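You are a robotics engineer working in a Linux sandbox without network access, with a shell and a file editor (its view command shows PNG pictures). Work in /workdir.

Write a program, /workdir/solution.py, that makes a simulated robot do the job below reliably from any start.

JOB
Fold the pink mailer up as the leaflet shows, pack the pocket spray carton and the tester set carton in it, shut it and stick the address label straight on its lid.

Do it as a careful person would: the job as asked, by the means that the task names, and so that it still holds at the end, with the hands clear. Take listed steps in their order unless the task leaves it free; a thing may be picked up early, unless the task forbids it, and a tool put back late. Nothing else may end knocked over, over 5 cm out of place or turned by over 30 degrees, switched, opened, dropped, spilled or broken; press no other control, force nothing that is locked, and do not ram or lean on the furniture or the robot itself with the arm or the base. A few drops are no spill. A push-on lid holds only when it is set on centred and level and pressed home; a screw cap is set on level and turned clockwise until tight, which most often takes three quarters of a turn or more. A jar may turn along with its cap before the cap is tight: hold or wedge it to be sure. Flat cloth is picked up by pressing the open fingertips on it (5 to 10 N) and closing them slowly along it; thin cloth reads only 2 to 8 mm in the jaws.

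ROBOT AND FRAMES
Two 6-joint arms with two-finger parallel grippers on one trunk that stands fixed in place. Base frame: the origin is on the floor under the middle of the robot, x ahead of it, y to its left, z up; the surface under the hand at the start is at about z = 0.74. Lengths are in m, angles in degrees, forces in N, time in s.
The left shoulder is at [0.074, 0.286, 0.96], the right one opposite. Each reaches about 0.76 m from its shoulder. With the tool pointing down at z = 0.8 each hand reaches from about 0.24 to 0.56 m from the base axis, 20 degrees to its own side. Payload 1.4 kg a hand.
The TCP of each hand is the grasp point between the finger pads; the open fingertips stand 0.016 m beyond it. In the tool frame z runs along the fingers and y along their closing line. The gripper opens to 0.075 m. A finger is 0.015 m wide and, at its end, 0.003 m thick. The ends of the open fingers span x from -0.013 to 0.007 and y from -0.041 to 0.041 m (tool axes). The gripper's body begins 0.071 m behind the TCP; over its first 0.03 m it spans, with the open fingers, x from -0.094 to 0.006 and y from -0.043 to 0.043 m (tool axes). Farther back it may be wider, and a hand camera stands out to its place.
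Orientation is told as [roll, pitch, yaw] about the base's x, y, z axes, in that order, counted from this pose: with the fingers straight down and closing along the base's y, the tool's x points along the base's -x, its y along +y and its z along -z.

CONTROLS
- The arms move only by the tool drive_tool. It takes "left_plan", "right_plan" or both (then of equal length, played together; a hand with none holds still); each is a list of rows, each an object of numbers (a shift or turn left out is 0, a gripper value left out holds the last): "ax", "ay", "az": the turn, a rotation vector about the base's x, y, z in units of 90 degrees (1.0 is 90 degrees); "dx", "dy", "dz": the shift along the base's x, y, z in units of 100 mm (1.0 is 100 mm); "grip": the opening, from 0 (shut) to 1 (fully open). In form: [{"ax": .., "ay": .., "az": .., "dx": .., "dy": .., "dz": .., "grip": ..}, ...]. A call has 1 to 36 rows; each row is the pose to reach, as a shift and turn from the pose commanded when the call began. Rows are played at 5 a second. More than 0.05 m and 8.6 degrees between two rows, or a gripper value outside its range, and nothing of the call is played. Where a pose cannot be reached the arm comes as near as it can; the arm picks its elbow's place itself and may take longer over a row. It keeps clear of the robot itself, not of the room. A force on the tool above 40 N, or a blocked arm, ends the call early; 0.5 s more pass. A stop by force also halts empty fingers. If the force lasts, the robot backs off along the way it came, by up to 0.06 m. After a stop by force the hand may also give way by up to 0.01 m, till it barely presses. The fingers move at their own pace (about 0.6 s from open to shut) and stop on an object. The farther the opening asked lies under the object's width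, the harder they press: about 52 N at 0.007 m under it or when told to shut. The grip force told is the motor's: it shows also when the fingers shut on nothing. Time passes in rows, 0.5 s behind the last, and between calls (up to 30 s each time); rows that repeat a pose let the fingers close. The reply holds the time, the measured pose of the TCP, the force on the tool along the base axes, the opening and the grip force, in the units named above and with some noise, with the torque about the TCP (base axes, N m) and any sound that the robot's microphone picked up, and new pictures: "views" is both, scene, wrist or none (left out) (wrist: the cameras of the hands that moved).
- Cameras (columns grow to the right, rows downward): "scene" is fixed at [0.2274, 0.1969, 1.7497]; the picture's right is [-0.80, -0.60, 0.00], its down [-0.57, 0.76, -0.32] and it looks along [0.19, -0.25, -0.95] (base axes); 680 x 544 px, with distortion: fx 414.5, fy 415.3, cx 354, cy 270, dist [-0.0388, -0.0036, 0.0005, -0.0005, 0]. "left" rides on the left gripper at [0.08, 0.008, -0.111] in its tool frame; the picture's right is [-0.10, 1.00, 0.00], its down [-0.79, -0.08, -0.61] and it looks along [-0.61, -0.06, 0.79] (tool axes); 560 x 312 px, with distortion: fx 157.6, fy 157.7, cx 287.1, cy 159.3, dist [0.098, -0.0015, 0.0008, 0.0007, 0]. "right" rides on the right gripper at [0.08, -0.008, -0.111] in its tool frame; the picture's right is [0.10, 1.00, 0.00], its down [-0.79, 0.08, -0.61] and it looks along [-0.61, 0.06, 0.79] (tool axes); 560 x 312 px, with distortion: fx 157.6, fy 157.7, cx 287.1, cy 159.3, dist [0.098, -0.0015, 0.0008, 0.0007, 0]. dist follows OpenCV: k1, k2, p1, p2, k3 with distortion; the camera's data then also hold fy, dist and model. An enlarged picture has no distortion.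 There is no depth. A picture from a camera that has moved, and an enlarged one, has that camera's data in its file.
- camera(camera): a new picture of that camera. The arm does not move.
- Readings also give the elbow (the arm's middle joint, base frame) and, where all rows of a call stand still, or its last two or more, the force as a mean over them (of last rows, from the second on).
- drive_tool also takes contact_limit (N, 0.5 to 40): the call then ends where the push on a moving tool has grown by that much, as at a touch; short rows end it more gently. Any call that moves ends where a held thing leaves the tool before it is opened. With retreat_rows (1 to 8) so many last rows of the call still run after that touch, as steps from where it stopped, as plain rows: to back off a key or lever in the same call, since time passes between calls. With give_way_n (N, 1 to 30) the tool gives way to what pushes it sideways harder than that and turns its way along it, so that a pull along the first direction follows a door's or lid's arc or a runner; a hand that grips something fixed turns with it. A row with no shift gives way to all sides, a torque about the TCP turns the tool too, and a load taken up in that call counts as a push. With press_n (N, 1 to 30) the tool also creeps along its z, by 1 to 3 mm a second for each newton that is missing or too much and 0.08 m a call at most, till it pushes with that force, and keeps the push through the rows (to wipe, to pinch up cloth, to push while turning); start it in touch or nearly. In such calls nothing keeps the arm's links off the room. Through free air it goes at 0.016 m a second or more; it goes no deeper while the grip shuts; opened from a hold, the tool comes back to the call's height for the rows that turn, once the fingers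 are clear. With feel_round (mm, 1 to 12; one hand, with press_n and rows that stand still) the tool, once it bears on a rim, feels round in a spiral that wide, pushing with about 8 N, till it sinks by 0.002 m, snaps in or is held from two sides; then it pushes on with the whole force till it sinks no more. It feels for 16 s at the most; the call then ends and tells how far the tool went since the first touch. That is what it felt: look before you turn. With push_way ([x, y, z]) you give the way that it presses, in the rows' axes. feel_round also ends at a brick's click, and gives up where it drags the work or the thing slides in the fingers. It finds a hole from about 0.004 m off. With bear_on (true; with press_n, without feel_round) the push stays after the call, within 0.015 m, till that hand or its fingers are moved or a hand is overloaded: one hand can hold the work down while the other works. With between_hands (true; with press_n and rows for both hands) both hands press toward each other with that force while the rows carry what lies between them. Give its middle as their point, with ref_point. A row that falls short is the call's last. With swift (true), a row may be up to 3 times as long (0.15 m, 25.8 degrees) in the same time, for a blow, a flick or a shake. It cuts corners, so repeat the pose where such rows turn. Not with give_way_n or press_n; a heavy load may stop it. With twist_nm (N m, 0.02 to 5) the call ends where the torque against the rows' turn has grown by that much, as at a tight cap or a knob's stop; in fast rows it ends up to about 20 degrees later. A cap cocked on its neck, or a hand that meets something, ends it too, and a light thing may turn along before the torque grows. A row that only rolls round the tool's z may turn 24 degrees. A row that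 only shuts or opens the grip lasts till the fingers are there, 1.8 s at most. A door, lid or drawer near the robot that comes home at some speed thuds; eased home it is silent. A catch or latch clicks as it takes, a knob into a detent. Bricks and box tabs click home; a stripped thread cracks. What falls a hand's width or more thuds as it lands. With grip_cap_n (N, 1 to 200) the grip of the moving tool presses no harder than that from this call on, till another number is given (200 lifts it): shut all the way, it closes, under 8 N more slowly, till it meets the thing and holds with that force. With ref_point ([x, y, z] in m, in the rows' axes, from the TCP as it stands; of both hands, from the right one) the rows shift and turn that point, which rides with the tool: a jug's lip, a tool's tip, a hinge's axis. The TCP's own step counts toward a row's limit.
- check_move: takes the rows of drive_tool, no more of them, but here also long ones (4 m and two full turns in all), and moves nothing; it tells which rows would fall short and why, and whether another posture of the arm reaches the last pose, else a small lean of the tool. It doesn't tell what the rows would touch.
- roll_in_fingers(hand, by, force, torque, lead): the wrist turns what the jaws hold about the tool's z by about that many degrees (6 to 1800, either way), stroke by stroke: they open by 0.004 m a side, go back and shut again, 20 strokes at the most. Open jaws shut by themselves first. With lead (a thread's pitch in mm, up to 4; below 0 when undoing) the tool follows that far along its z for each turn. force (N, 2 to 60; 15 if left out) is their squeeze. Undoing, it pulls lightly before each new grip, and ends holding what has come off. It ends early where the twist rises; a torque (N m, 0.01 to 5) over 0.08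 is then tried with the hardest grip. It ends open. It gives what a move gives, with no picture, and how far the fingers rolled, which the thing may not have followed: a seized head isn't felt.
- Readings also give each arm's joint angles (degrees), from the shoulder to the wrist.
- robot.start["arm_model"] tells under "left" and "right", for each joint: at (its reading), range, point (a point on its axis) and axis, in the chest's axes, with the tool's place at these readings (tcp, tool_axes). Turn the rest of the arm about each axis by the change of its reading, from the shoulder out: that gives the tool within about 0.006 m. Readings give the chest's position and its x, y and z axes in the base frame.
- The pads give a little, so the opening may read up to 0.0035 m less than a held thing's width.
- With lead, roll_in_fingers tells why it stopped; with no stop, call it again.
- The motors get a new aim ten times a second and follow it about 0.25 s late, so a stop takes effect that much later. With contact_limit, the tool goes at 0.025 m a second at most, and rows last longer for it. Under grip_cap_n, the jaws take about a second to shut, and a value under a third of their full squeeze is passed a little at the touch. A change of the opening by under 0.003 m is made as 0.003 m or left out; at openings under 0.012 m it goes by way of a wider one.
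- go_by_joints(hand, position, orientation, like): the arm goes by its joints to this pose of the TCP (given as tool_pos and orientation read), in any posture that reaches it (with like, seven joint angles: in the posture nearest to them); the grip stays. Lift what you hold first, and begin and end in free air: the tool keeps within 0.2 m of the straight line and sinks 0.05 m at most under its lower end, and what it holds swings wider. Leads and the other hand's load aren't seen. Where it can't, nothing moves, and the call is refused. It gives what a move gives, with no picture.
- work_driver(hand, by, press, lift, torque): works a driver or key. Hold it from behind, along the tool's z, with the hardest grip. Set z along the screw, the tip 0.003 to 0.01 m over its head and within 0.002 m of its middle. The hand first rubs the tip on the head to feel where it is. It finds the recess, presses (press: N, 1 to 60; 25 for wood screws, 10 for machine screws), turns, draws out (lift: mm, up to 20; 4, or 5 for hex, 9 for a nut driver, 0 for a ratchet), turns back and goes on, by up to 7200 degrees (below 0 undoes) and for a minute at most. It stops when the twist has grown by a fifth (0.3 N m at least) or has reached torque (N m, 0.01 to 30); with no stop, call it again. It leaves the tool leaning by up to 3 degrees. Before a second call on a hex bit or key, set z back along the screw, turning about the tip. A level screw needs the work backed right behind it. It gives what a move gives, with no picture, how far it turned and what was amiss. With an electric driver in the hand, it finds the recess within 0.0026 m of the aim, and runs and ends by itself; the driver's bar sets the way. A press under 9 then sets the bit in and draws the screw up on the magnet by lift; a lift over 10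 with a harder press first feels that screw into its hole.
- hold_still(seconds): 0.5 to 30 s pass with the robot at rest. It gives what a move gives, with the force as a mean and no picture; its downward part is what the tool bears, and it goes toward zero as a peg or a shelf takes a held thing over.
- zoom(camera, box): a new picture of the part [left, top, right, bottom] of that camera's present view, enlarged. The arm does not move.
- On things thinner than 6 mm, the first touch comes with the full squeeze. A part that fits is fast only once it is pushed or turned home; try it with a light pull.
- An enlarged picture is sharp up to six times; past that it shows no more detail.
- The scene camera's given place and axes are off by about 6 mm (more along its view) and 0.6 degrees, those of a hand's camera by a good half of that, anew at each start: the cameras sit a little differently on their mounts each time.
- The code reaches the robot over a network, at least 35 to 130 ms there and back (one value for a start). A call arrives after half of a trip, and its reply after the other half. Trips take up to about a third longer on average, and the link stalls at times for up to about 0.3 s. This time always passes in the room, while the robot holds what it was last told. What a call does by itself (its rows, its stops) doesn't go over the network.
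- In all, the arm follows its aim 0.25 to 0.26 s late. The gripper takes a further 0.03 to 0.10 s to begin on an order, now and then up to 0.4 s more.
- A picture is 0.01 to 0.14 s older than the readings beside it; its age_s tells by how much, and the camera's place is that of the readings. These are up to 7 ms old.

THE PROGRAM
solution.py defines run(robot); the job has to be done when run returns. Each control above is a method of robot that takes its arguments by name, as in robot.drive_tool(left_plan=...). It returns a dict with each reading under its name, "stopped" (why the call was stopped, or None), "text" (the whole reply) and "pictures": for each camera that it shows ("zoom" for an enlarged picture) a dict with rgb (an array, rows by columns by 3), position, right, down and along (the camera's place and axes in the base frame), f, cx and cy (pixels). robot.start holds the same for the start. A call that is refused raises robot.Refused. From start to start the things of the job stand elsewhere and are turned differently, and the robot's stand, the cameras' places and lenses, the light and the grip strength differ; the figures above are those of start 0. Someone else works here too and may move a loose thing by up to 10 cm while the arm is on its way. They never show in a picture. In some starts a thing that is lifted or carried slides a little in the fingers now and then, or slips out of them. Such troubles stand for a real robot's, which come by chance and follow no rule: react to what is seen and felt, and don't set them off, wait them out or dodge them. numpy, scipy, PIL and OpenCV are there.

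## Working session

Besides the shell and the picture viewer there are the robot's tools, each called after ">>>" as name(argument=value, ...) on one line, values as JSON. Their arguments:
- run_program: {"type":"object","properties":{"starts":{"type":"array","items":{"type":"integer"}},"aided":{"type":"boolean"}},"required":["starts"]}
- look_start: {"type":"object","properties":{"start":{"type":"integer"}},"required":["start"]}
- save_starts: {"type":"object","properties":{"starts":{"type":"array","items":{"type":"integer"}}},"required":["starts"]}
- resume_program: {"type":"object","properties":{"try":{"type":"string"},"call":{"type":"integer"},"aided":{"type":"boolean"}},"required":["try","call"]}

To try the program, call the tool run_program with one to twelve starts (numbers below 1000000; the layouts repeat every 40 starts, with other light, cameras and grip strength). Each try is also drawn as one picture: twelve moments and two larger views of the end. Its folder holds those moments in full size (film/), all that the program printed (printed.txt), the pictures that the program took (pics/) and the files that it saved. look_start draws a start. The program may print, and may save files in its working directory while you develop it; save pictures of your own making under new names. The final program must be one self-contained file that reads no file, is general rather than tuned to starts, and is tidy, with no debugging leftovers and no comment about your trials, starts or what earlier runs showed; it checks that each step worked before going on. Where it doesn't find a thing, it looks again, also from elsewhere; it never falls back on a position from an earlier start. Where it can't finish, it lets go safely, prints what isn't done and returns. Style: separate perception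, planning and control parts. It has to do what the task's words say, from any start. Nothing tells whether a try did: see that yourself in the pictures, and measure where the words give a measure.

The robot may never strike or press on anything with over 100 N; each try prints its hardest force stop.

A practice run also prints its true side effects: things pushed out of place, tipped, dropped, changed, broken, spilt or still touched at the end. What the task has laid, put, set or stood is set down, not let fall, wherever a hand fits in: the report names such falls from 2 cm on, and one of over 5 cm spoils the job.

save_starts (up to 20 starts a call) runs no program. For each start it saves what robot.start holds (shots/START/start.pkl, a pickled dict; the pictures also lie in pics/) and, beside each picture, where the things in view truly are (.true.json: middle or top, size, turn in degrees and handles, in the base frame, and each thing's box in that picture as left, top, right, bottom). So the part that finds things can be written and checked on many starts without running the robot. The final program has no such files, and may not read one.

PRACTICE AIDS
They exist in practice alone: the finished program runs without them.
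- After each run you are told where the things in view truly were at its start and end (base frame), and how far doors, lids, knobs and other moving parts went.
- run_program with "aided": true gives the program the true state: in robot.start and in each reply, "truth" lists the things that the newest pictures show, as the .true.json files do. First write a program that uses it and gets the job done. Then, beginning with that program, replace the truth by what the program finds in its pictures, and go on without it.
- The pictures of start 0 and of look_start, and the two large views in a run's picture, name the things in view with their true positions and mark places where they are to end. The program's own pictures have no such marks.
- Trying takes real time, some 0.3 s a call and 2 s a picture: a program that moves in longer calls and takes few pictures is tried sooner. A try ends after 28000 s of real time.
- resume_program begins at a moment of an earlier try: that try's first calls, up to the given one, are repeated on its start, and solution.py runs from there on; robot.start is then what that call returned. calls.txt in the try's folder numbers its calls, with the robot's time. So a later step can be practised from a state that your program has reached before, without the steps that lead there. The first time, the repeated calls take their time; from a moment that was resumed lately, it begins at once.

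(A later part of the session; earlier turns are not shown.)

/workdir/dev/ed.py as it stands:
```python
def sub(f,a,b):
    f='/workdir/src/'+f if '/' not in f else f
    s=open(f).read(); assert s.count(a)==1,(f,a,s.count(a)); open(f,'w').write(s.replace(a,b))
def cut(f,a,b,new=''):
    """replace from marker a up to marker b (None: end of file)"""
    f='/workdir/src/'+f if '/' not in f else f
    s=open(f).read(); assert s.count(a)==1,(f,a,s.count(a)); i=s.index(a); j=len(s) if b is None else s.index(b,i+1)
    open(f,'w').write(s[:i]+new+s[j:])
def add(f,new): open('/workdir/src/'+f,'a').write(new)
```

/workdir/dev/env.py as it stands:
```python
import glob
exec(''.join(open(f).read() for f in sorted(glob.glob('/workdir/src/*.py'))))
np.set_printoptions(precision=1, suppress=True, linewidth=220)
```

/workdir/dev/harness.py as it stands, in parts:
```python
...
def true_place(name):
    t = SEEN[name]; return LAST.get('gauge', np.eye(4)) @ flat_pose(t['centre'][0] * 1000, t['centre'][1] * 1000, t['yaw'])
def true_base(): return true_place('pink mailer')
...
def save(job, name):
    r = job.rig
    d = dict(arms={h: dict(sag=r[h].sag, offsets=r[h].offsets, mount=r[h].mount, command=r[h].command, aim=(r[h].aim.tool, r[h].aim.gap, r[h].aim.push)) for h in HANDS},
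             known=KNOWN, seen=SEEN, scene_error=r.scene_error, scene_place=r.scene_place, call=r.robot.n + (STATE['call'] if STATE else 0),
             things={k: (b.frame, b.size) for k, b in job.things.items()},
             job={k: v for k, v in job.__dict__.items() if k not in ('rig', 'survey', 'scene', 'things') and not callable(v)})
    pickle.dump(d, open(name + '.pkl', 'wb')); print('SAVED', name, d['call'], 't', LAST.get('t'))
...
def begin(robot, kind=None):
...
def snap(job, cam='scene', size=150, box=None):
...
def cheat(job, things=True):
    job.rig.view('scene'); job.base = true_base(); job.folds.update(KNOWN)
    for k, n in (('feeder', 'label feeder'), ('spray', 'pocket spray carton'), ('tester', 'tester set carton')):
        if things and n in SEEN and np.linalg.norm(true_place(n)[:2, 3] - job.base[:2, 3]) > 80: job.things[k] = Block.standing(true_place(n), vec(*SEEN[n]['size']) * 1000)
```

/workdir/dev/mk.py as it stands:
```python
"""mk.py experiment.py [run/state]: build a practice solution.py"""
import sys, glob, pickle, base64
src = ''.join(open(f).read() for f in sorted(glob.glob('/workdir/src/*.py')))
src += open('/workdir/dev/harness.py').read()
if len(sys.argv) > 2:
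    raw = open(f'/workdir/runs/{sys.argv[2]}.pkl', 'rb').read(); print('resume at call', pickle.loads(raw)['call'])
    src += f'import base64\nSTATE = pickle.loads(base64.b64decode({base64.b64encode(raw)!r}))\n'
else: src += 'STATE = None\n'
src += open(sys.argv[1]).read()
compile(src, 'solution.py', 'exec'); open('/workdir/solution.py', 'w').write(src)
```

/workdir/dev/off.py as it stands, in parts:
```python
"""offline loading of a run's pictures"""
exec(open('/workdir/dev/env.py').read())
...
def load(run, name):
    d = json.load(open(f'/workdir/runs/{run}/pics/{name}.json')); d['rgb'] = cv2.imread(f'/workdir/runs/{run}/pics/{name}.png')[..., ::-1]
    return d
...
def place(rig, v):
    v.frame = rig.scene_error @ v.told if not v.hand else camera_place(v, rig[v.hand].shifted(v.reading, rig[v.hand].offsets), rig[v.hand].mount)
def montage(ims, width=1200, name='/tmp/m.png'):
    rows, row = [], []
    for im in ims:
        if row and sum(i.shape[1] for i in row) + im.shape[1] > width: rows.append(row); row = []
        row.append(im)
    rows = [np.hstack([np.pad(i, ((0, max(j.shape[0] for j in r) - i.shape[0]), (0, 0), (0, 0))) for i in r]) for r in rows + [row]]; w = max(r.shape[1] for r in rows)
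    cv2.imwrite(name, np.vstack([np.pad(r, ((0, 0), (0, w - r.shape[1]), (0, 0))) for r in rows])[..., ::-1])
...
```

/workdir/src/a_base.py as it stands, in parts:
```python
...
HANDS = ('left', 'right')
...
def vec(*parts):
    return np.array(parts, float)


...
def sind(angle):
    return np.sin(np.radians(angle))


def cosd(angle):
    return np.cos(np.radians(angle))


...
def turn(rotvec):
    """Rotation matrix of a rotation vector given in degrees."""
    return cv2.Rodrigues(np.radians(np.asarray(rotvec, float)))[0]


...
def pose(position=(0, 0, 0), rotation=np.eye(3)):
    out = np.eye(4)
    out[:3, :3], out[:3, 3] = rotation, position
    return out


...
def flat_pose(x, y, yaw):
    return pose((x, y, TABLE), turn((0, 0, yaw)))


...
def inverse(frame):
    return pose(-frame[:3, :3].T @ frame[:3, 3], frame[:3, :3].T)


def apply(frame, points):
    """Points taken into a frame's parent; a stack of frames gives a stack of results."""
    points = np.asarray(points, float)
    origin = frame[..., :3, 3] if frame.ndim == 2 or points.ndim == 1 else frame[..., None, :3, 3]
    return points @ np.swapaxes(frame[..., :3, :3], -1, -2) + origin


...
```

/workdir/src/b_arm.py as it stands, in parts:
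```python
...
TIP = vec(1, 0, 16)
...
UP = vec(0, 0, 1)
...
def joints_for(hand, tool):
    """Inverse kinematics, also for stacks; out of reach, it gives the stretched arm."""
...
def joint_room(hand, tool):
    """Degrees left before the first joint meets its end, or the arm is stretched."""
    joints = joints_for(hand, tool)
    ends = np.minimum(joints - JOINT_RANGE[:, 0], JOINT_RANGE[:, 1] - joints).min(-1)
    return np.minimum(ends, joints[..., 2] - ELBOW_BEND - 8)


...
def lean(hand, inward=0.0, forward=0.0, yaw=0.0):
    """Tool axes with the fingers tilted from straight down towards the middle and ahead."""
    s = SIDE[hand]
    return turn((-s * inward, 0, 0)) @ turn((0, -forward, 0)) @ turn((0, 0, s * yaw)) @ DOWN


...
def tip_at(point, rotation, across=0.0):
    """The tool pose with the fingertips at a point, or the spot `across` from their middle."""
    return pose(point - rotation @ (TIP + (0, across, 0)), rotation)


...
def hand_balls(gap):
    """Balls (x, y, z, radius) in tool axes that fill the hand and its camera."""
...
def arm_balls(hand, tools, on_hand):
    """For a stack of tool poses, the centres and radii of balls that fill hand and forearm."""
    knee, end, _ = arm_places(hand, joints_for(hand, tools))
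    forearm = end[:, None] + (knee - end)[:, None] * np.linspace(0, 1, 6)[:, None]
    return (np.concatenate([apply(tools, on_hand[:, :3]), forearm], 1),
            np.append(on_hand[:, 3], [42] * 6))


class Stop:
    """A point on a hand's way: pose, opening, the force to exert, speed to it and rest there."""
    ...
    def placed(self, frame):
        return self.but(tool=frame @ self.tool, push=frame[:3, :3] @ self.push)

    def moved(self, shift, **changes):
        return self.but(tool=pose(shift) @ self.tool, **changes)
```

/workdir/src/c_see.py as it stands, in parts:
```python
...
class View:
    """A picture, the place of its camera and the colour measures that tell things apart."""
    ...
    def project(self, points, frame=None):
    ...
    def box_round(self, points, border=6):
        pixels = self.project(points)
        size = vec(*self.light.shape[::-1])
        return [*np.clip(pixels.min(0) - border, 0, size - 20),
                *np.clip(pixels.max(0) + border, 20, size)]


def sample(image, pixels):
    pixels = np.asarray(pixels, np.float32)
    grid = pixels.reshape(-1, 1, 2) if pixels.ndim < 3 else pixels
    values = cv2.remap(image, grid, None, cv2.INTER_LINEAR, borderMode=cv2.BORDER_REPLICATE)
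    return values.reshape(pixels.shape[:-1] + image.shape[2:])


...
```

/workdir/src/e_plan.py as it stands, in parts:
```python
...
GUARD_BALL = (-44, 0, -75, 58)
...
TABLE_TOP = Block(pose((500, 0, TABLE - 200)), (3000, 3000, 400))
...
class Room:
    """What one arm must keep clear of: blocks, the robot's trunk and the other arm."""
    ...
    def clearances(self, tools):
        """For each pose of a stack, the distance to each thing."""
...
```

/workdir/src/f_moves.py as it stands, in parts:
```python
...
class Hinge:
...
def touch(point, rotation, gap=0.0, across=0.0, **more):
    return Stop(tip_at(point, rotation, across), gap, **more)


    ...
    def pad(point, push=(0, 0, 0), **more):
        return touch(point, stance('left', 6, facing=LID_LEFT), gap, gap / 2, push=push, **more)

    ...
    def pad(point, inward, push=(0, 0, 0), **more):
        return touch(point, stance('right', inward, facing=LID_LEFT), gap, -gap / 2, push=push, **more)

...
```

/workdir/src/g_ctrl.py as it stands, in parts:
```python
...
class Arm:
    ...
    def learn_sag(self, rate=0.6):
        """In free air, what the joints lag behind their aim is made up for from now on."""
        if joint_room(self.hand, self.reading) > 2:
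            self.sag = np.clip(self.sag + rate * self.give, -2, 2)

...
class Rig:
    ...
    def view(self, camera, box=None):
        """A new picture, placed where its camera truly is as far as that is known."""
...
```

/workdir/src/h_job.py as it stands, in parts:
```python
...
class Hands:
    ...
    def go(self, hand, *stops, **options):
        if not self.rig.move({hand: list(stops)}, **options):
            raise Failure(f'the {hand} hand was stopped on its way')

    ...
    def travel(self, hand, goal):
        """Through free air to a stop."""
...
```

```bash
cd /workdir && python3 - <<'E'
exec(open('dev/off.py').read())
ims=[]
for s in range(20):
    st=pickle.load(open(f'shots/{s}/start.pkl','rb')); v=View(st['pictures']['scene'])
    x,y=np.meshgrid(np.arange(620,80,-2.4),np.arange(-100,-540,-2.4),indexing='ij')
    im=sample(v.rgb,v.project(np.stack([x,y,x*0+815],-1))).copy()
    for xx in (200,300,400): im[int((620-xx)/2.4),::4]=(255,255,0)
    cv2.putText(im,str(s),(3,14),0,0.5,(255,0,0),2); ims.append(np.pad(im,((0,2),(0,2),(0,0))))
montage(ims,1310)
E
```

```text
(no output)
```

View /tmp/m.png

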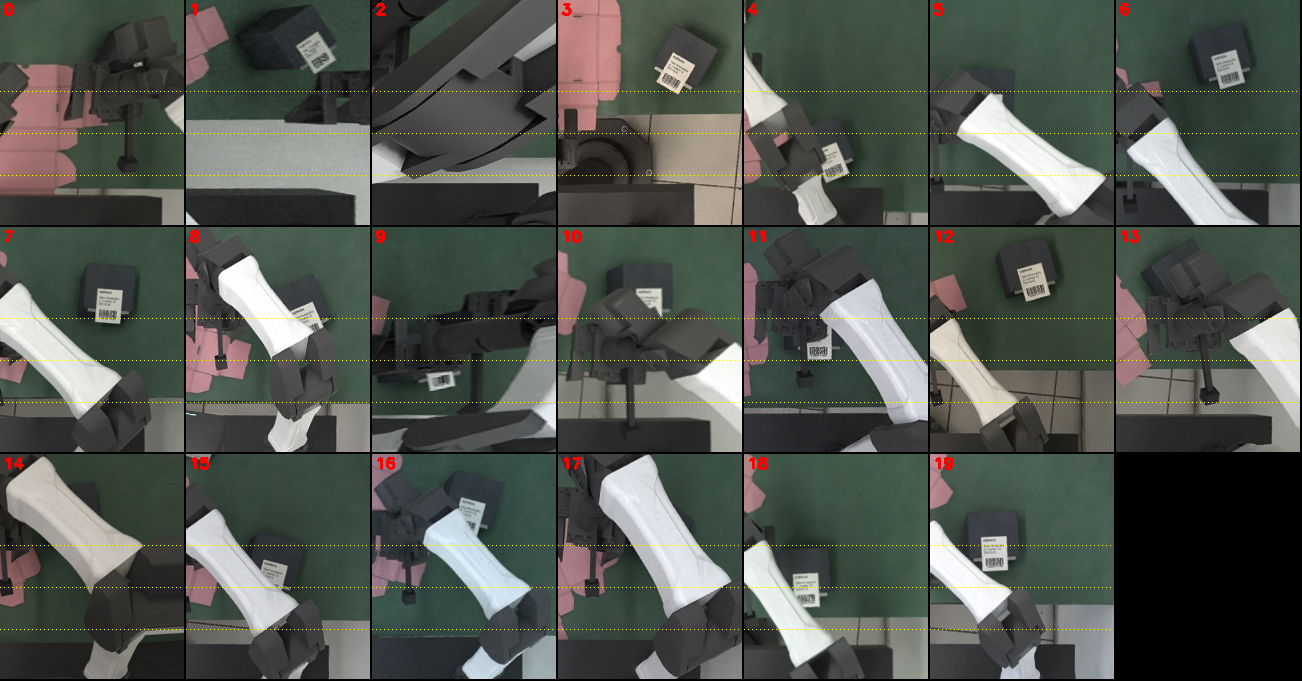

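```bash
cd /workdir && python3 - <<'E'
exec(open('dev/ed.py').read())
add('f_moves.py', '''

# ============================================================== planning: the label
# Label axes: u across, v along it from the free end to the far end, origin at its middle.

LABEL = vec(60, 80)
FEEDER = vec(120, 118, 75)
BITE = 13.0


class LabelGrip:
    """A pinch on the label's free end, bent up by `slope`, by fingers that come `askew`."""

    def __init__(self, hand, slope, askew, flip):
        self.hand, self.slope, self.flip = hand, slope, flip
        z = vec(sind(askew), cosd(askew), 0)
        x = np.cross(UP, z) * flip
        self.axes = np.stack([x, np.cross(z, x), z], 1)

    def at(self, v, w, gap=0.0, slope=None, **more):
        """The stop with the lower fingertip at this place."""
        rotation = turn((-(self.slope if slope is None else slope), 0, 0)) @ self.axes
        return touch(vec(0, v, w), rotation, gap, -self.flip * gap / 2, **{'speed': 30, **more})

    def take_way(self):
        end, slope = -LABEL[1] / 2, self.slope
        v, w = end + BITE * cosd(slope), -BITE * sind(slope)
        clear = self.at(v - 12, w - 3, 40)
        return [clear.moved(UP * 40), clear, self.at(v, w, 36), self.at(end + BITE - 2, -2, 20),
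                self.at(end + BITE, 2, 0, rest=0.8)]
''')
exec(open('/workdir/dev/env.py').read())
g=LabelGrip('right',50,30,-1); fr=flat_pose(323,-284,-91)@pose(UP*75)
for s in g.take_way():
    t=s.placed(fr).tool; print(apply(inverse(fr)@t,[TIP+(0,k*s.gap/2,0) for k in (-1,1)]).ravel(), joint_room('right',t))
print(joints_for('left',tip_at(vec(300,-130,815),lean('left',50,0,-90))))
E
cat > dev/x6.py <<'E'
def run(robot):
    job = begin(robot); rig = job.rig; cheat(job)
    lab = true_place('address label') @ pose(UP*75)
    job.travel('left', Stop(tip_at(vec(300,-110,815), lean('left',50,0,-90)), 75))
    def side(tag):
        v = rig.view('left'); v = snap(job, 'left', box=v.box_round(apply(lab, [(0, b, z) for b in (-80, 70) for z in (-30, 100)])))
        t = SEEN['address label']; a = rig['right']
        print(tag, apply(inverse(lab), a.tip), 'lag', lab[:3,:3].T @ a.lag, 'F', lab[:3,:3].T @ a.load, 'g', round(a.gap,1), t['centre'], t['yaw'], t['tilt'], t['foot_top_z'], SEEN['label feeder']['centre'])
    g = LabelGrip('right', 50, 30, -1)
    way = [s.placed(lab) for s in g.take_way()]
    job.travel('right', way[0]); job.go('right', way[1]); rig['right'].learn_sag(); job.go('right', way[1]); side('clear')
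    for k in (2, 3, 4):
        job.go('right', way[k]); side(k)
    save(job, 'pinched')
    for v, w in ((-20, 25), (-10, 50), (0, 75), (0, 100)):
        job.go('right', g.at(v, w).placed(lab)); side((v, w))
    save(job, 'peeled')
E
python3 dev/mk.py dev/x6.py 057_start11/shut
```

```text
[ -0.  -13.   52.8  -0.  -43.6  27. ] 26.9163378971555
[ -0.  -13.   12.8  -0.  -43.6 -13. ] 24.34187946401167
[ -0.   -4.1  13.2  -0.  -31.6 -10. ] 25.495173064011652
[  0.  -13.7  10.9   0.  -29.   -2. ] 25.245816629254136
[  0. -27.   2.   0. -27.   2.] 24.560508486577277
[ 53.1  31.5 113.2  -8.3 117.4 -25.8]
resume at call 402
```

```bash
cd /workdir && sed -i 's/clear = self.at(v - 12, w - 3, 40)/clear = self.at(v - 18, w - 3, 40)/' src/f_moves.py && python3 dev/mk.py dev/x6.py 057_start11/shut
```

```text
resume at call 402
```

>>> resume_program(try="057_start11", call=402, aided=true)

```text
start 11: the program crashed; ended at 827 s after 8 calls; force stops 0; side effects: none; picture: runs/060_start11/film.png
truly, at the start (base frame, m): pink mailer middle [0.407, -0.054, 0.741], turned 8.0 degrees; pocket spray carton middle [0.256, 0.326, 0.749], turned 38.0 degrees; pink mailer inside top [0.406, -0.05, 0.742], turned 8.0 degrees; tester set carton middle [0.409, 0.368, 0.748], turned -105.0 degrees; address label middle [0.333, -0.275, 0.815], turned -90.0 degrees; pink mailer left front ear middle [0.313, -0.148, 0.741], turned to -0.0 degrees (shut 90.0, open 0.0); pink mailer left outer wall middle [0.292, -0.071, 0.741], turned to -0.0 degrees (shut 90.0, open 0.0); pink mailer left wall top middle [0.26, -0.076, 0.741], turned to -0.0 degrees (shut 90.0, open 0.0); label feeder middle [0.376, -0.275, 0.777], turned -90.0 degrees; pink mailer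 left inner wall middle [0.229, -0.08, 0.741], turned to -0.0 degrees (shut 90.0, open 0.0); pink mailer front wall middle [0.419, -0.133, 0.741], turned to -0.0 degrees (shut 90.0, open 0.0); pink mailer left back ear middle [0.29, 0.009, 0.741], turned to 0.0 degrees (shut 90.0, open 0.0); pink mailer left lid wing middle [0.286, 0.09, 0.741], turned to 0.0 degrees (shut 90.0, open 0.0); pink mailer tuck flap middle [0.373, 0.179, 0.741], turned to -0.0 degrees (shut 90.0, open 0.0); pink mailer lid middle [0.384, 0.104, 0.741], turned to -0.0 degrees (shut 90.0, open 0.0); pink mailer back wall middle [0.395, 0.026, 0.741], turned to -0.0 degrees (shut 90.0, open 0.0)
truly, at the end (base frame, m): pink mailer middle [0.396, 0.045, 0.741], turned -89.0 degrees; address label middle [0.333, -0.275, 0.815], turned -90.0 degrees; pink mailer right wall top middle [0.397, -0.04, 0.8], turned to 90.7 degrees (shut 90.0, open 0.0); pink mailer right inner wall middle [0.397, -0.036, 0.771], turned to 88.6 degrees (shut 90.0, open 0.0); label feeder middle [0.376, -0.275, 0.777], turned -90.0 degrees; pink mailer front wall middle [0.344, 0.044, 0.77], turned to 89.2 degrees (shut 90.0, open 0.0); pink mailer lid middle [0.396, 0.045, 0.798], turned to 91.3 degrees (shut 90.0, open 0.0); pink mailer back wall middle [0.446, 0.046, 0.771], turned to 91.2 degrees (shut 90.0, open 0.0); pink mailer left lid wing middle [0.395, 0.117, 0.777], turned to 102.4 degrees (shut 90.0, open 0.0); pink mailer left wall top middle [0.394, 0.129, 0.8], turned to 83.5 degrees (shut 90.0, open 0.0); pink mailer left inner wall middle [0.394, 0.126, 0.772], turned to 95.7 degrees (shut 90.0, open 0.0); pink mailer left outer wall middle [0.394, 0.132, 0.771], turned to 89.6 degrees (shut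 90.0, open 0.0); mailer leaflet middle [0.744, 0.04, 0.873], turned -90.0 degrees
truly, parts that move: pink mailer left front ear turns from 90 (shut) to 0 (open) degrees: -0 at the start, -0 to -0 on the way, -0 at the end; pink mailer left outer wall turns from 90 (shut) to 0 (open) degrees: -0 at the start, -0 to 89.6 on the way, 89.6 at the end; pink mailer left wall top turns from 90 (shut) to 0 (open) degrees: -0 at the start, -0 to 83.5 on the way, 83.5 at the end; pink mailer left inner wall turns from 90 (shut) to 0 (open) degrees: -0 at the start, -0 to 95.7 on the way, 95.7 at the end; pink mailer front wall turns from 90 (shut) to 0 (open) degrees: -0 at the start, -0 to 89.2 on the way, 89.2 at the end; pink mailer left back ear turns from 90 (shut) to 0 (open) degrees: 0 at the start, 0 to 0 on the way, 0 at the end; pink mailer left lid wing turns from 90 (shut) to 0 (open) degrees: 0 at the start, 0 to 102.4 on the way, 102.4 at the end; pink mailer tuck flap turns from 90 (shut) to 0 (open) degrees: -0 at the start, -0 to -0 on the way, -0 at the end
!! ['the right forearm leant on something, up to 4 N']
!! ['right hand short: row 1 (row 1: the arm would meet the other arm; short by 0.004 m and 0.0 degrees)', 'the right forearm leant on something, up to 6 N']
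Traceback (most recent call last):
  File "solution.py", line 1432, in run
    job.travel('right', way[0]); job.go('right', way[1]); rig['right'].learn_sag(); job.go('right', way[1]); side('clear')
                                 ~~~~~~^^^^^^^^^^^^^^^^^
  File "solution.py", line 1216, in go
    raise Failure(f'the {hand} hand was stopped on its way')
<run_path>.Failure: the right hand was stopped on its way
```

View /workdir/runs/060_start11/snaps.png

```text
The path /workdir/runs/060_start11/snaps.png does not exist. Please provide a valid path.
```

```bash
cd /workdir && sed -i "s/LabelGrip('right', 50, 30, -1)/LabelGrip('right', 52, -30, 1)/; s/vec(300,-110,815)/vec(300,-90,822)/" dev/x6.py && python3 - <<'E'
exec(open('/workdir/dev/env.py').read())
g=LabelGrip('right',52,-30,1); fr=flat_pose(323,-284,-91)@pose(UP*75)
other=arm_balls('left',tip_at(vec(300,-90,822),lean('left',50,0,-90))[None],np.vstack([GUARD_BALL,hand_balls(75)]))
room=Room('right',hand_balls(40),[TABLE_TOP],other)
T=np.array([s.placed(fr).tool for s in g.take_way()+[g.at(0,100)]]); print(room.clearances(T),joint_room('right',T))
E
python3 dev/mk.py dev/x6.py 057_start11/shut
```

```text
[[ 95.8  67.3 165.4]
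 [ 55.8  49.1 159.3]
 [ 57.5  62.3 155.6]
 [ 60.9  62.  156.5]
 [ 58.7  56.3 157.7]
 [156.7 126.2 173.2]] [18.6 15.4 17.7 17.4 16.5 30.5]
resume at call 402
```

>>> resume_program(try="057_start11", call=402, aided=true)

```text
start 11: the program ran to its end; ended at 839 s after 32 calls; force stops 0; side effects: order label is still touched; picture: runs/061_start11/film.png
truly, at the start (base frame, m): pink mailer middle [0.407, -0.054, 0.741], turned 8.0 degrees; pocket spray carton middle [0.256, 0.326, 0.749], turned 38.0 degrees; pink mailer inside top [0.406, -0.05, 0.742], turned 8.0 degrees; tester set carton middle [0.409, 0.368, 0.748], turned -105.0 degrees; address label middle [0.333, -0.275, 0.815], turned -90.0 degrees; pink mailer left front ear middle [0.313, -0.148, 0.741], turned to -0.0 degrees (shut 90.0, open 0.0); pink mailer left outer wall middle [0.292, -0.071, 0.741], turned to -0.0 degrees (shut 90.0, open 0.0); pink mailer left wall top middle [0.26, -0.076, 0.741], turned to -0.0 degrees (shut 90.0, open 0.0); label feeder middle [0.376, -0.275, 0.777], turned -90.0 degrees; pink mailer left inner wall middle [0.229, -0.08, 0.741], turned to -0.0 degrees (shut 90.0, open 0.0); pink mailer front wall middle [0.419, -0.133, 0.741], turned to -0.0 degrees (shut 90.0, open 0.0); pink mailer left back ear middle [0.29, 0.009, 0.741], turned to 0.0 degrees (shut 90.0, open 0.0); pink mailer left lid wing middle [0.286, 0.09, 0.741], turned to 0.0 degrees (shut 90.0, open 0.0); pink mailer tuck flap middle [0.373, 0.179, 0.741], turned to -0.0 degrees (shut 90.0, open 0.0); pink mailer lid middle [0.384, 0.104, 0.741], turned to -0.0 degrees (shut 90.0, open 0.0); pink mailer back wall middle [0.395, 0.026, 0.741], turned to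 -0.0 degrees (shut 90.0, open 0.0)
truly, at the end (base frame, m): pink mailer middle [0.396, 0.045, 0.741], turned -89.0 degrees; address label middle [0.349, -0.277, 0.902], turned -91.0 degrees; pink mailer right wall top middle [0.397, -0.04, 0.8], turned to 90.7 degrees (shut 90.0, open 0.0); pink mailer right outer wall middle [0.397, -0.043, 0.771], turned to 89.5 degrees (shut 90.0, open 0.0); pink mailer right inner wall middle [0.397, -0.036, 0.771], turned to 88.6 degrees (shut 90.0, open 0.0); pink mailer right lid wing middle [0.398, -0.028, 0.777], turned to 102.2 degrees (shut 90.0, open 0.0); pink mailer front wall middle [0.344, 0.044, 0.77], turned to 89.2 degrees (shut 90.0, open 0.0); pink mailer lid middle [0.396, 0.045, 0.798], turned to 91.3 degrees (shut 90.0, open 0.0); label feeder middle [0.376, -0.275, 0.777], turned -90.0 degrees; pink mailer back wall middle [0.446, 0.046, 0.771], turned to 91.2 degrees (shut 90.0, open 0.0); pink mailer left wall top middle [0.394, 0.129, 0.8], turned to 83.5 degrees (shut 90.0, open 0.0); pink mailer left inner wall middle [0.394, 0.126, 0.772], turned to 95.7 degrees (shut 90.0, open 0.0); pink mailer left outer wall middle [0.394, 0.132, 0.771], turned to 89.6 degrees (shut 90.0, open 0.0); mailer leaflet middle [0.744, 0.04, 0.873], turned -90.0 degrees
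truly, parts that move: pink mailer left front ear turns from 90 (shut) to 0 (open) degrees: -0 at the start, -0 to -0 on the way, -0 at the end; pink mailer left outer wall turns from 90 (shut) to 0 (open) degrees: -0 at the start, -0 to 89.6 on the way, 89.6 at the end; pink mailer left wall top turns from 90 (shut) to 0 (open) degrees: -0 at the start, -0 to 83.5 on the way, 83.5 at the end; pink mailer left inner wall turns from 90 (shut) to 0 (open) degrees: -0 at the start, -0 to 95.7 on the way, 95.7 at the end; pink mailer front wall turns from 90 (shut) to 0 (open) degrees: -0 at the start, -0 to 89.2 on the way, 89.2 at the end; pink mailer left back ear turns from 90 (shut) to 0 (open) degrees: 0 at the start, 0 to 0 on the way, 0 at the end; pink mailer left lid wing turns from 90 (shut) to 0 (open) degrees: 0 at the start, 0 to 102.4 on the way, 102.4 at the end; pink mailer tuck flap turns from 90 (shut) to 0 (open) degrees: -0 at the start, -0 to -0 on the way, -0 at the end
clear [ -0.2 -34.5  -0.7] lag [ 0.2  0.3 -0.2] F [-0.6  1.3 -0.8] g 40.0 [0.333, -0.275, 0.815] -90.0 1 [0.815, 0.816] [0.376, -0.275, 0.777]
2 [ -1.5 -17.5   1.4] lag [ 1.5 -0.3 -0.6] F [ 1.6 -1.1  0.7] g 37.0 [0.333, -0.275, 0.82] -90.0 7 [0.815, 0.825] [0.376, -0.275, 0.777]
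3 [ -1.3 -19.2   4.2] lag [ 1.3 -1.9 -0. ] F [ 3.1 -3.3  2.2] g 20.0 [0.335, -0.275, 0.825] -90.0 16 [0.815, 0.835] [0.376, -0.275, 0.777]
4 [ -3.5 -25.5   3.6] lag [ 3.5 -1.5 -1.6] F [ 4.5 -4.4  2.8] g 0.2 [0.337, -0.276, 0.826] -90.0 0 [0.815, 0.836] [0.376, -0.275, 0.777]
SAVED pinched 422 t 830.0
(-20, 25) [ -2.3 -19.4  23.8] lag [ 2.3 -0.6  1.2] F [ 3.1 -2.3  2.2] g 0.2 [0.341, -0.278, 0.836] -91.0 29 [0.815, 0.857] [0.376, -0.275, 0.777]
(-10, 50) [-0.5 -8.2 49.9] lag [ 0.5 -1.8  0.1] F [ 1.7 -2.1  1.3] g 0.2 [0.342, -0.279, 0.851] -91.0 55 [0.818, 0.883] [0.376, -0.275, 0.777]
(0, 75) [-2.   0.2 75.3] lag [ 2.  -0.2 -0.3] F [ 1.9 -1.7  1. ] g 0.2 [0.35, -0.277, 0.876] -91.0 55 [0.843, 0.908] [0.376, -0.275, 0.777]
(0, 100) [ -1.3   0.3 100.8] lag [ 1.3 -0.3 -0.8] F [ 0.9 -1.   0.3] g 0.2 [0.349, -0.277, 0.902] -91.0 55 [0.87, 0.935] [0.376, -0.275, 0.777]
SAVED peeled 434 t 838.2
```

View /workdir/runs/061_start11/snaps.png

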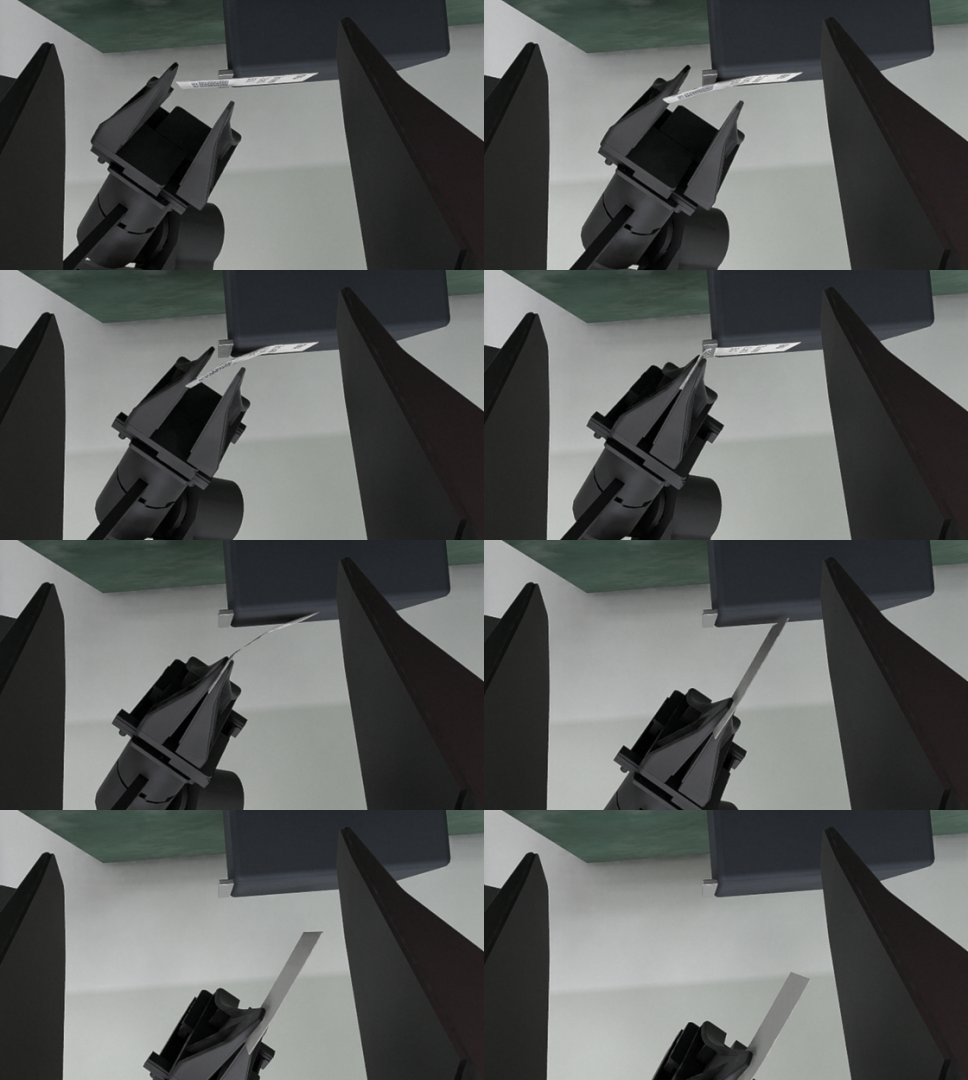

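```bash
cd /workdir && cat > dev/x6.py <<'E'
def run(robot):
    job = begin(robot); rig = job.rig; cheat(job)
    lab = job.base @ pose((20, 0, 60))
    def side(tag, pic=True):
        v = rig.view('left')
        if pic: v = snap(job, 'left', box=v.box_round(apply(lab, [(0, b, z) for b in (-80, 70) for z in (-20, 70)])))
        rig.view('scene'); t = SEEN['address label']; a = rig['right']
        print(tag, apply(inverse(lab), a.tip), 'lag', lab[:3,:3].T @ a.lag, 'F', lab[:3,:3].T @ a.load, 'g', round(a.gap,1), apply(inverse(true_base()), true_place('address label')[:3,3])[:2], t['yaw'], t['tilt'], t['foot_top_z'])
    job.travel('left', Stop(tip_at(apply(lab, (-150, 0, 25)), lean('left',45,0,-90)), 75))
    g = LabelGrip('right', 52, -30, 1)
    free = 61
    def on(angle, lift=0): return g.at(40 - free * cosd(angle), free * sind(angle) + lift).placed(lab)
    job.loads['right'] = np.c_[apply(inverse(g.at(0,0).tool), [(u, 50*cosd(55), -50*sind(55)) for u in (-20,20)]), [14,14]]
    job.travel('right', on(55, 25)); job.go('right', on(55, 5)); rig['right'].learn_sag(); side('over')
    for a in (45, 25, 10, 4):
        job.go('right', on(a)); side(a, a in (25, 4))
    save(job, 'laid')
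    job.go('right', g.at(-21, 4, 24, rest=1).placed(lab)); side('open')
    job.go('right', g.at(-35, 4, 24).placed(lab)); side('back')
    job.go('right', g.at(-55, 4, 24).placed(lab)); side('back')
    job.go('right', g.at(-75, 30, 24).placed(lab)); side('away')
    save(job, 'free')
E
python3 - <<'E'
exec(open('/workdir/dev/env.py').read())
g=LabelGrip('right',52,-30,1); fr=flat_pose(393,34,-89)@pose((20,0,60))
lt=tip_at(apply(fr, (-150, 0, 25)), lean('left',45,0,-90)); print(joint_room('left',lt))
other=arm_balls('left',lt[None],np.vstack([GUARD_BALL,hand_balls(75)]))
room=Room('right',hand_balls(24),[TABLE_TOP],other)
T=np.array([s.placed(fr).tool for s in [g.at(0,70),g.at(-21,4),g.at(-55,4),g.at(-75,30)]]); print(room.clearances(T),joint_room('right',T))
E
python3 dev/mk.py dev/x6.py 061_start11/peeled
```

```text
37.50263321834579
[[116.6 169.  121.1]
 [ 50.6 114.1 115.9]
 [ 50.6  88.3 133.4]
 [ 76.6  85.  147. ]] [ 1.1 -0.6 -3.6 -5.6]
resume at call 434
```

```bash
cd /workdir && python3 - <<'E'
exec(open('/workdir/dev/env.py').read())
def table(fr,pts,hand,slopes):
    room=Room(hand,hand_balls(24),[TABLE_TOP])
    for beta in slopes:
        o=''
        for flip in (1,-1):
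            for alpha in (-60,-45,-30,-15,0,15,30,45,60):
                g=LabelGrip(hand,beta,alpha,flip)
                T=np.array([g.at(*p).placed(fr).tool for p in pts])
                e=min(joint_room(hand,T).min(),room.clearances(T).min()-11)
                o+=f'{e:3.0f}' if e>0 else '  .'
            o+=' |'
        print('  ',beta,o)
for y in (34,-50):
    print('lid',y); table(flat_pose(393,y,-89)@pose((20,0,60)),[(0,70),(-21,4),(-55,4)],'right',(30,45,60,75))
for p in ((323,-284,-91),(274,-245,-78),(230,-310,-100)):
    print('feeder',p); table(flat_pose(*p)@pose(UP*75),[(-45,-8),(-25,2),(0,70)],'right',(45,60,75,90))
E
```

```text
lid 34
   30   .  .  6  .  .  .  .  .  . |  .  5  5  3  3 10 10  .  . |
   45   .  3  .  .  .  .  .  .  . | 11 24 33 41 41 41  3  .  . |
   60   .  .  .  .  .  .  .  .  . | 24 31 41 44 44 25  .  .  . |
   75   .  .  .  .  .  .  .  .  . | 23 41 47 48 30  5  .  .  . |
lid -50
   30   .  .  .  5  .  .  .  .  . |  .  .  5  3  3 10 24  .  . |
   45   . 14  9  1  .  .  .  .  . |  7 10 16 27 41 41 30  .  . |
   60   . 12  7  .  .  .  .  .  . | 16 19 26 37 44 41 19  .  . |
   75   . 10  6  .  .  .  .  .  . | 23 31 39 48 40 25  5  .  . |
feeder (323, -284, -91)
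   45   . 18  9  .  .  .  .  .  . |  .  .  .  .  .  5 12 19  . |
   60   . 23 18  8  3  5  .  .  . |  .  .  6  3  6 15 27 23  . |
   75   3 29 28 21 18 19  1  .  . |  .  . 16 18 20 26 35 27  3 |
   90   8 24 29 31 31 21  7  .  . |  .  2 19 31 31 29 24 17  7 |
feeder (274, -245, -78)
   45   .  8  0  .  .  .  .  .  . |  .  .  .  .  .  .  .  .  . |
   60   . 23 16  5  .  .  .  .  . |  .  .  .  .  .  .  .  .  . |
   75   3 29 23 15 11 11  .  .  . |  .  .  7 11  5  .  .  .  . |
   90   8 22 27 27 24 24  6  .  . |  .  . 12 24 25 17 10  7  2 |
feeder (230, -310, -100)
   45   .  .  .  .  .  .  .  .  . |  .  .  .  .  .  .  .  .  . |
   60   .  .  .  .  .  .  .  .  . |  .  .  .  .  .  .  .  .  . |
   75   .  .  .  .  .  .  .  .  . |  .  .  .  .  .  .  .  .  . |
   90   .  .  .  .  .  2  .  .  . |  .  .  1  4  4  .  .  .  0 |
```

```bash
cd /workdir && python3 - <<'E'
exec(open('/workdir/dev/env.py').read())
def table(fr,pts,hand,slopes):
    room=Room(hand,hand_balls(24),[TABLE_TOP])
    for beta in slopes:
        o=''
        for flip in (1,-1):
            for alpha in (-75,-60,-45,-30,30,45,60,75):
                g=LabelGrip(hand,beta,alpha,flip)
                T=np.array([g.at(*p).placed(fr).tool for p in pts])
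                o+=f'{joint_room(hand,T).min():4.0f}/{room.clearances(T)[:,1].min()-11:3.0f}'
            o+=' |'
        print('  ',beta,o)
for p in ((230,-310,-100),(250,-260,-80)):
  for hand in HANDS:
    print('feeder',p,hand); table(flat_pose(*p)@pose(UP*75),[(-45,-8),(-25,2)],hand,(30,50,65))
g=LabelGrip('right',60,-45,1);print(joints_for('right',g.at(-45,-8).placed(flat_pose(230,-310,-100)@pose(UP*75)).tool))
E
```

```text
feeder (230, -310, -100) left
   30  -61/-41 -53/-73 -42/-62 -27/-80  46/-60  51/-63  32/-69  18/-61 | -64/-77 -56/-69 -46/-63 -31/-60 -10/-51  -2/-51   1/-33   1/-22 |
   50  -57/-40 -46/-59 -34/-55 -19/-68  42/-33  65/-37  48/-46  27/-46 | -62/-60 -51/-46 -41/-39 -52/-35 -24/-38 -18/-24 -16/-17 -17/ -2 |
   65  -55/-39 -44/-52 -31/-48 -18/-55  29/-20  58/-23  58/-30  33/-31 | -61/-50 -49/-34 -55/-28 -62/-20 -31/-26 -28/-14 -27/ -2 -30/ -0 |
feeder (230, -310, -100) right
   30   15/-41  31/-73  25/-62  12/-80 -13/-60 -13/-63 -10/-69  -6/-61 |  -7/-77 -11/-69 -13/-63  -6/-60  22/-51  34/-51  21/-23   7/-22 |
   50   20/-40  36/-59  23/-55  10/-68 -60/-33 -47/-37 -37/-46 -29/-46 | -31/-60 -41/-46 -56/-39 -55/-35  20/-38  32/-24  27/ -7  12/  2 |
   65   22/-39  36/-52  24/-48  12/-55 -40/-20 -59/-23 -57/-30 -46/-31 | -48/-50 -61/-34 -49/-28 -12/-20  21/-26  33/-14  28/ -2  13/  8 |
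feeder (250, -260, -80) left
   30  -61/-19 -55/-10 -48/-40 -38/-31  31/-60  41/-63  36/-69  16/-68 | -64/-43 -58/-60 -51/-63 -42/-60 -31/-60 -14/-51  -6/-61  -2/-37 |
   50  -58/ -7 -49/  8 -39/-11 -28/-18  35/-33  56/-37  49/-46  23/-53 | -62/-26 -54/-37 -44/-37 -35/-33 -45/-48 -33/-35 -25/-50 -22/-36 |
   65  -56/ -6 -46/ 18 -35/  6 -24/ -6  35/-15  65/-21  55/-30  27/-37 | -61/-11 -51/-16 -44/-15 -48/-14 -50/-35 -43/-28 -38/-38 -36/-35 |
feeder (250, -260, -80) right
   30   10/-19  29/-10  27/-40  13/-31 -36/-60 -23/-63 -14/-69  -8/-68 |  -8/-43 -15/-60 -25/-63 -42/-60  17/-60  28/-51  25/-61   8/-22 |
   50   15/ 12  34/ 13  27/-11  13/-18 -49/-33 -62/-37 -44/-46 -31/-53 | -32/-26 -46/-37 -57/-37 -40/-33  16/-48  30/-35  31/-50  13/-20 |
   65   17/ 28  34/ 18  29/  6  16/ -6 -18/-15 -46/-21 -60/-30 -49/-37 | -50/-11 -62/-16 -42/-15 -10/-14  19/-35  32/-28  31/-38  14/-19 |
[-71.7  27.3 152.   37.3 130.3   1.8]
```

```bash
cd /workdir && python3 - <<'E'
s=open('dev/x6.py').read()
a=s.index("    job.travel('left'"); b=s.index("    free = 61")
s=s[:a]+'''    g = LabelGrip('right', 62, 12, -1); src = true_place('address label') @ pose((0, -7, 75))
    way = [s.placed(src) for s in g.take_way()]
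    job.travel('right', way[0]); job.go('right', *way[1:], *(g.at(v, w).placed(src) for v, w in ((-20, 25), (-10, 50), (0, 85))))
    rig.view('right'); rig.view('right', (200, 60, 380, 180)); t = SEEN['address label']; print(t)
    save(job, 'peeled')
    job.travel('left', Stop(tip_at(apply(lab, (-150, 0, 25)), lean('left',45,0,-90)), 75))
    g.slope = 48
'''+s[b:].replace('free = 61','free = 66').replace('on(55, 25)','on(50, 25)').replace('on(55, 5)','on(50, 5)').replace('-21','-26').replace('(45, 25, 10, 4)','(40, 25, 10, 4)')
open('dev/x6.py','w').write(s)
exec(open('/workdir/dev/env.py').read())
g=LabelGrip('right',48,12,-1); fr=flat_pose(393,34,-89)@pose((20,0,60))
lt=tip_at(apply(fr, (-150, 0, 25)), lean('left',45,0,-90))
other=arm_balls('left',lt[None],np.vstack([GUARD_BALL,hand_balls(75)]))
room=Room('right',hand_balls(24),[TABLE_TOP],other)
T=np.array([s.placed(fr).tool for s in [g.at(0,70),g.at(-21,4),g.at(-55,4),g.at(-75,30)]]); print(room.clearances(T),joint_room('right',T))
g=LabelGrip('right',62,12,-1); fr=flat_pose(316,-284,-91)@pose(UP*75)
T=np.array([s.placed(fr).tool for s in g.take_way()]); print(room.clearances(T)[:,1],joint_room('right',T))
E
python3 dev/mk.py dev/x6.py 057_start11/shut
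```

```text
[[118.3 155.5   9.3]
 [ 52.3  97.6  31.3]
 [ 52.3  70.2  43.2]
 [ 78.3  75.5  44.3]] [43.3 45.5 44.9 44.7]
[70.2 55.5 71.8 70.9 64.1] [20.5 15.3 17.9 18.2 17.1]
resume at call 402
```

```bash
cd /workdir && sed -i 's/(-150, 0, 25)/(-175, 0, 25)/' dev/x6.py && python3 dev/mk.py dev/x6.py 057_start11/shut
```

```text
resume at call 402
```

>>> resume_program(try="057_start11", call=402, aided=true)

```text
start 11: the program ran to its end; ended at 852 s after 45 calls; force stops 0; side effects: none; picture: runs/062_start11/film.png
truly, at the start (base frame, m): pink mailer middle [0.407, -0.054, 0.741], turned 8.0 degrees; pocket spray carton middle [0.256, 0.326, 0.749], turned 38.0 degrees; pink mailer inside top [0.406, -0.05, 0.742], turned 8.0 degrees; tester set carton middle [0.409, 0.368, 0.748], turned -105.0 degrees; address label middle [0.333, -0.275, 0.815], turned -90.0 degrees; pink mailer left front ear middle [0.313, -0.148, 0.741], turned to -0.0 degrees (shut 90.0, open 0.0); pink mailer left outer wall middle [0.292, -0.071, 0.741], turned to -0.0 degrees (shut 90.0, open 0.0); pink mailer left wall top middle [0.26, -0.076, 0.741], turned to -0.0 degrees (shut 90.0, open 0.0); label feeder middle [0.376, -0.275, 0.777], turned -90.0 degrees; pink mailer left inner wall middle [0.229, -0.08, 0.741], turned to -0.0 degrees (shut 90.0, open 0.0); pink mailer front wall middle [0.419, -0.133, 0.741], turned to -0.0 degrees (shut 90.0, open 0.0); pink mailer left back ear middle [0.29, 0.009, 0.741], turned to 0.0 degrees (shut 90.0, open 0.0); pink mailer left lid wing middle [0.286, 0.09, 0.741], turned to 0.0 degrees (shut 90.0, open 0.0); pink mailer tuck flap middle [0.373, 0.179, 0.741], turned to -0.0 degrees (shut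 90.0, open 0.0); pink mailer lid middle [0.384, 0.104, 0.741], turned to -0.0 degrees (shut 90.0, open 0.0); pink mailer back wall middle [0.395, 0.026, 0.741], turned to -0.0 degrees (shut 90.0, open 0.0)
truly, at the end (base frame, m): pink mailer middle [0.391, 0.044, 0.741], turned -90.0 degrees; address label middle [0.388, 0.024, 0.799], turned -90.0 degrees; pink mailer front wall middle [0.339, 0.043, 0.77], turned to 89.3 degrees (shut 90.0, open 0.0); pink mailer tuck flap middle [0.342, 0.043, 0.769], turned to 88.2 degrees (shut 90.0, open 0.0); pink mailer lid middle [0.391, 0.044, 0.798], turned to 91.4 degrees (shut 90.0, open 0.0); pink mailer left wall top middle [0.39, 0.128, 0.8], turned to 83.5 degrees (shut 90.0, open 0.0); pink mailer right wall top middle [0.391, -0.041, 0.8], turned to 90.6 degrees (shut 90.0, open 0.0); pink mailer left outer wall middle [0.39, 0.131, 0.771], turned to 89.6 degrees (shut 90.0, open 0.0); pink mailer left inner wall middle [0.39, 0.125, 0.772], turned to 95.7 degrees (shut 90.0, open 0.0); pink mailer right inner wall middle [0.391, -0.038, 0.771], turned to 88.7 degrees (shut 90.0, open 0.0); pink mailer right outer wall middle [0.391, -0.044, 0.771], turned to 89.5 degrees (shut 90.0, open 0.0); pink mailer back wall middle [0.442, 0.044, 0.771], turned to 91.1 degrees (shut 90.0, open 0.0); label feeder middle [0.376, -0.275, 0.777], turned -90.0 degrees; mailer leaflet middle [0.744, 0.04, 0.873], turned -90.0 degrees
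truly, parts that move: pink mailer left front ear turns from 90 (shut) to 0 (open) degrees: -0 at the start, -0 to -0 on the way, -0 at the end; pink mailer left outer wall turns from 90 (shut) to 0 (open) degrees: -0 at the start, -0 to 89.6 on the way, 89.6 at the end; pink mailer left wall top turns from 90 (shut) to 0 (open) degrees: -0 at the start, -0 to 83.5 on the way, 83.5 at the end; pink mailer left inner wall turns from 90 (shut) to 0 (open) degrees: -0 at the start, -0 to 95.7 on the way, 95.7 at the end; pink mailer front wall turns from 90 (shut) to 0 (open) degrees: -0 at the start, -0 to 89.3 on the way, 89.3 at the end; pink mailer left back ear turns from 90 (shut) to 0 (open) degrees: 0 at the start, 0 to 0 on the way, 0 at the end; pink mailer left lid wing turns from 90 (shut) to 0 (open) degrees: 0 at the start, 0 to 102.4 on the way, 102.4 at the end; pink mailer tuck flap turns from 90 (shut) to 0 (open) degrees: -0 at the start, -0 to 88.4 on the way, 88.2 at the end
{'name': 'address label', 'centre': [0.339, -0.273, 0.876], 'size': [0.06, 0.08, 0.0], 'yaw': -89.0, 'tilt': 64, 'foot_top_z': [0.84, 0.912]}
SAVED peeled 409 t 822.7
over [-1.1 -1.7 56.3] lag [ 1.1 -0.7 -0.7] F [ 0.2 -0.2  0. ] g 0.4 [19.2 10.7] -89.0 52 [0.803, 0.866]
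40 [-1.1 -9.  43.4] lag [ 1.1 -1.6 -1. ] F [ 0.1 -0.5  0.1] g 0.4 [19.2  9.7] -89.0 40 [0.801, 0.853]
25 [ -0.7 -19.7  28.8] lag [ 0.7 -0.2 -0.9] F [-0.3  0.4 -0.3] g 0.4 [20.   2.7] -89.0 25 [0.8, 0.838]
10 [ -1.2 -23.3  12.7] lag [ 1.2 -1.7 -1.2] F [-0.  -0.4 -0.1] g 0.4 [20.   0.7] -89.0 2 [0.8, 0.822]
4 [ -1.3 -22.9  10.2] lag [ 1.3 -2.9 -5.6] F [ 0.1 -0.6 -0.8] g 0.4 [20.   0.7] -89.0 2 [0.799, 0.819]
SAVED laid 431 t 842.2
open [ -1.3 -17.1  16.1] lag [ 1.3  0.  -4. ] F [-0.3  1.2 -1.2] g 24.4 [20.  -2.3] -89.0 15 [0.799, 0.819]
back [  0.9 -22.3  13.1] lag [-0.9 -3.8 -1.1] F [ 0.2 -1.5  0.3] g 24.4 [19.9 -3.3] -89.0 10 [0.799, 0.813]
back [ -0.1 -41.5  12.7] lag [ 0.1 -4.6 -0.6] F [ 0.4 -1.5  0.2] g 24.4 [20.9 -7.4] -89.0 3 [0.797, 0.801]
away [  1.  -64.7  34.5] lag [-1.  -1.4  3.5] F [ 0.4 -1.1  1. ] g 24.4 [20. -3.] -90.0 3 [0.797, 0.801]
SAVED free 447 t 851.0
```

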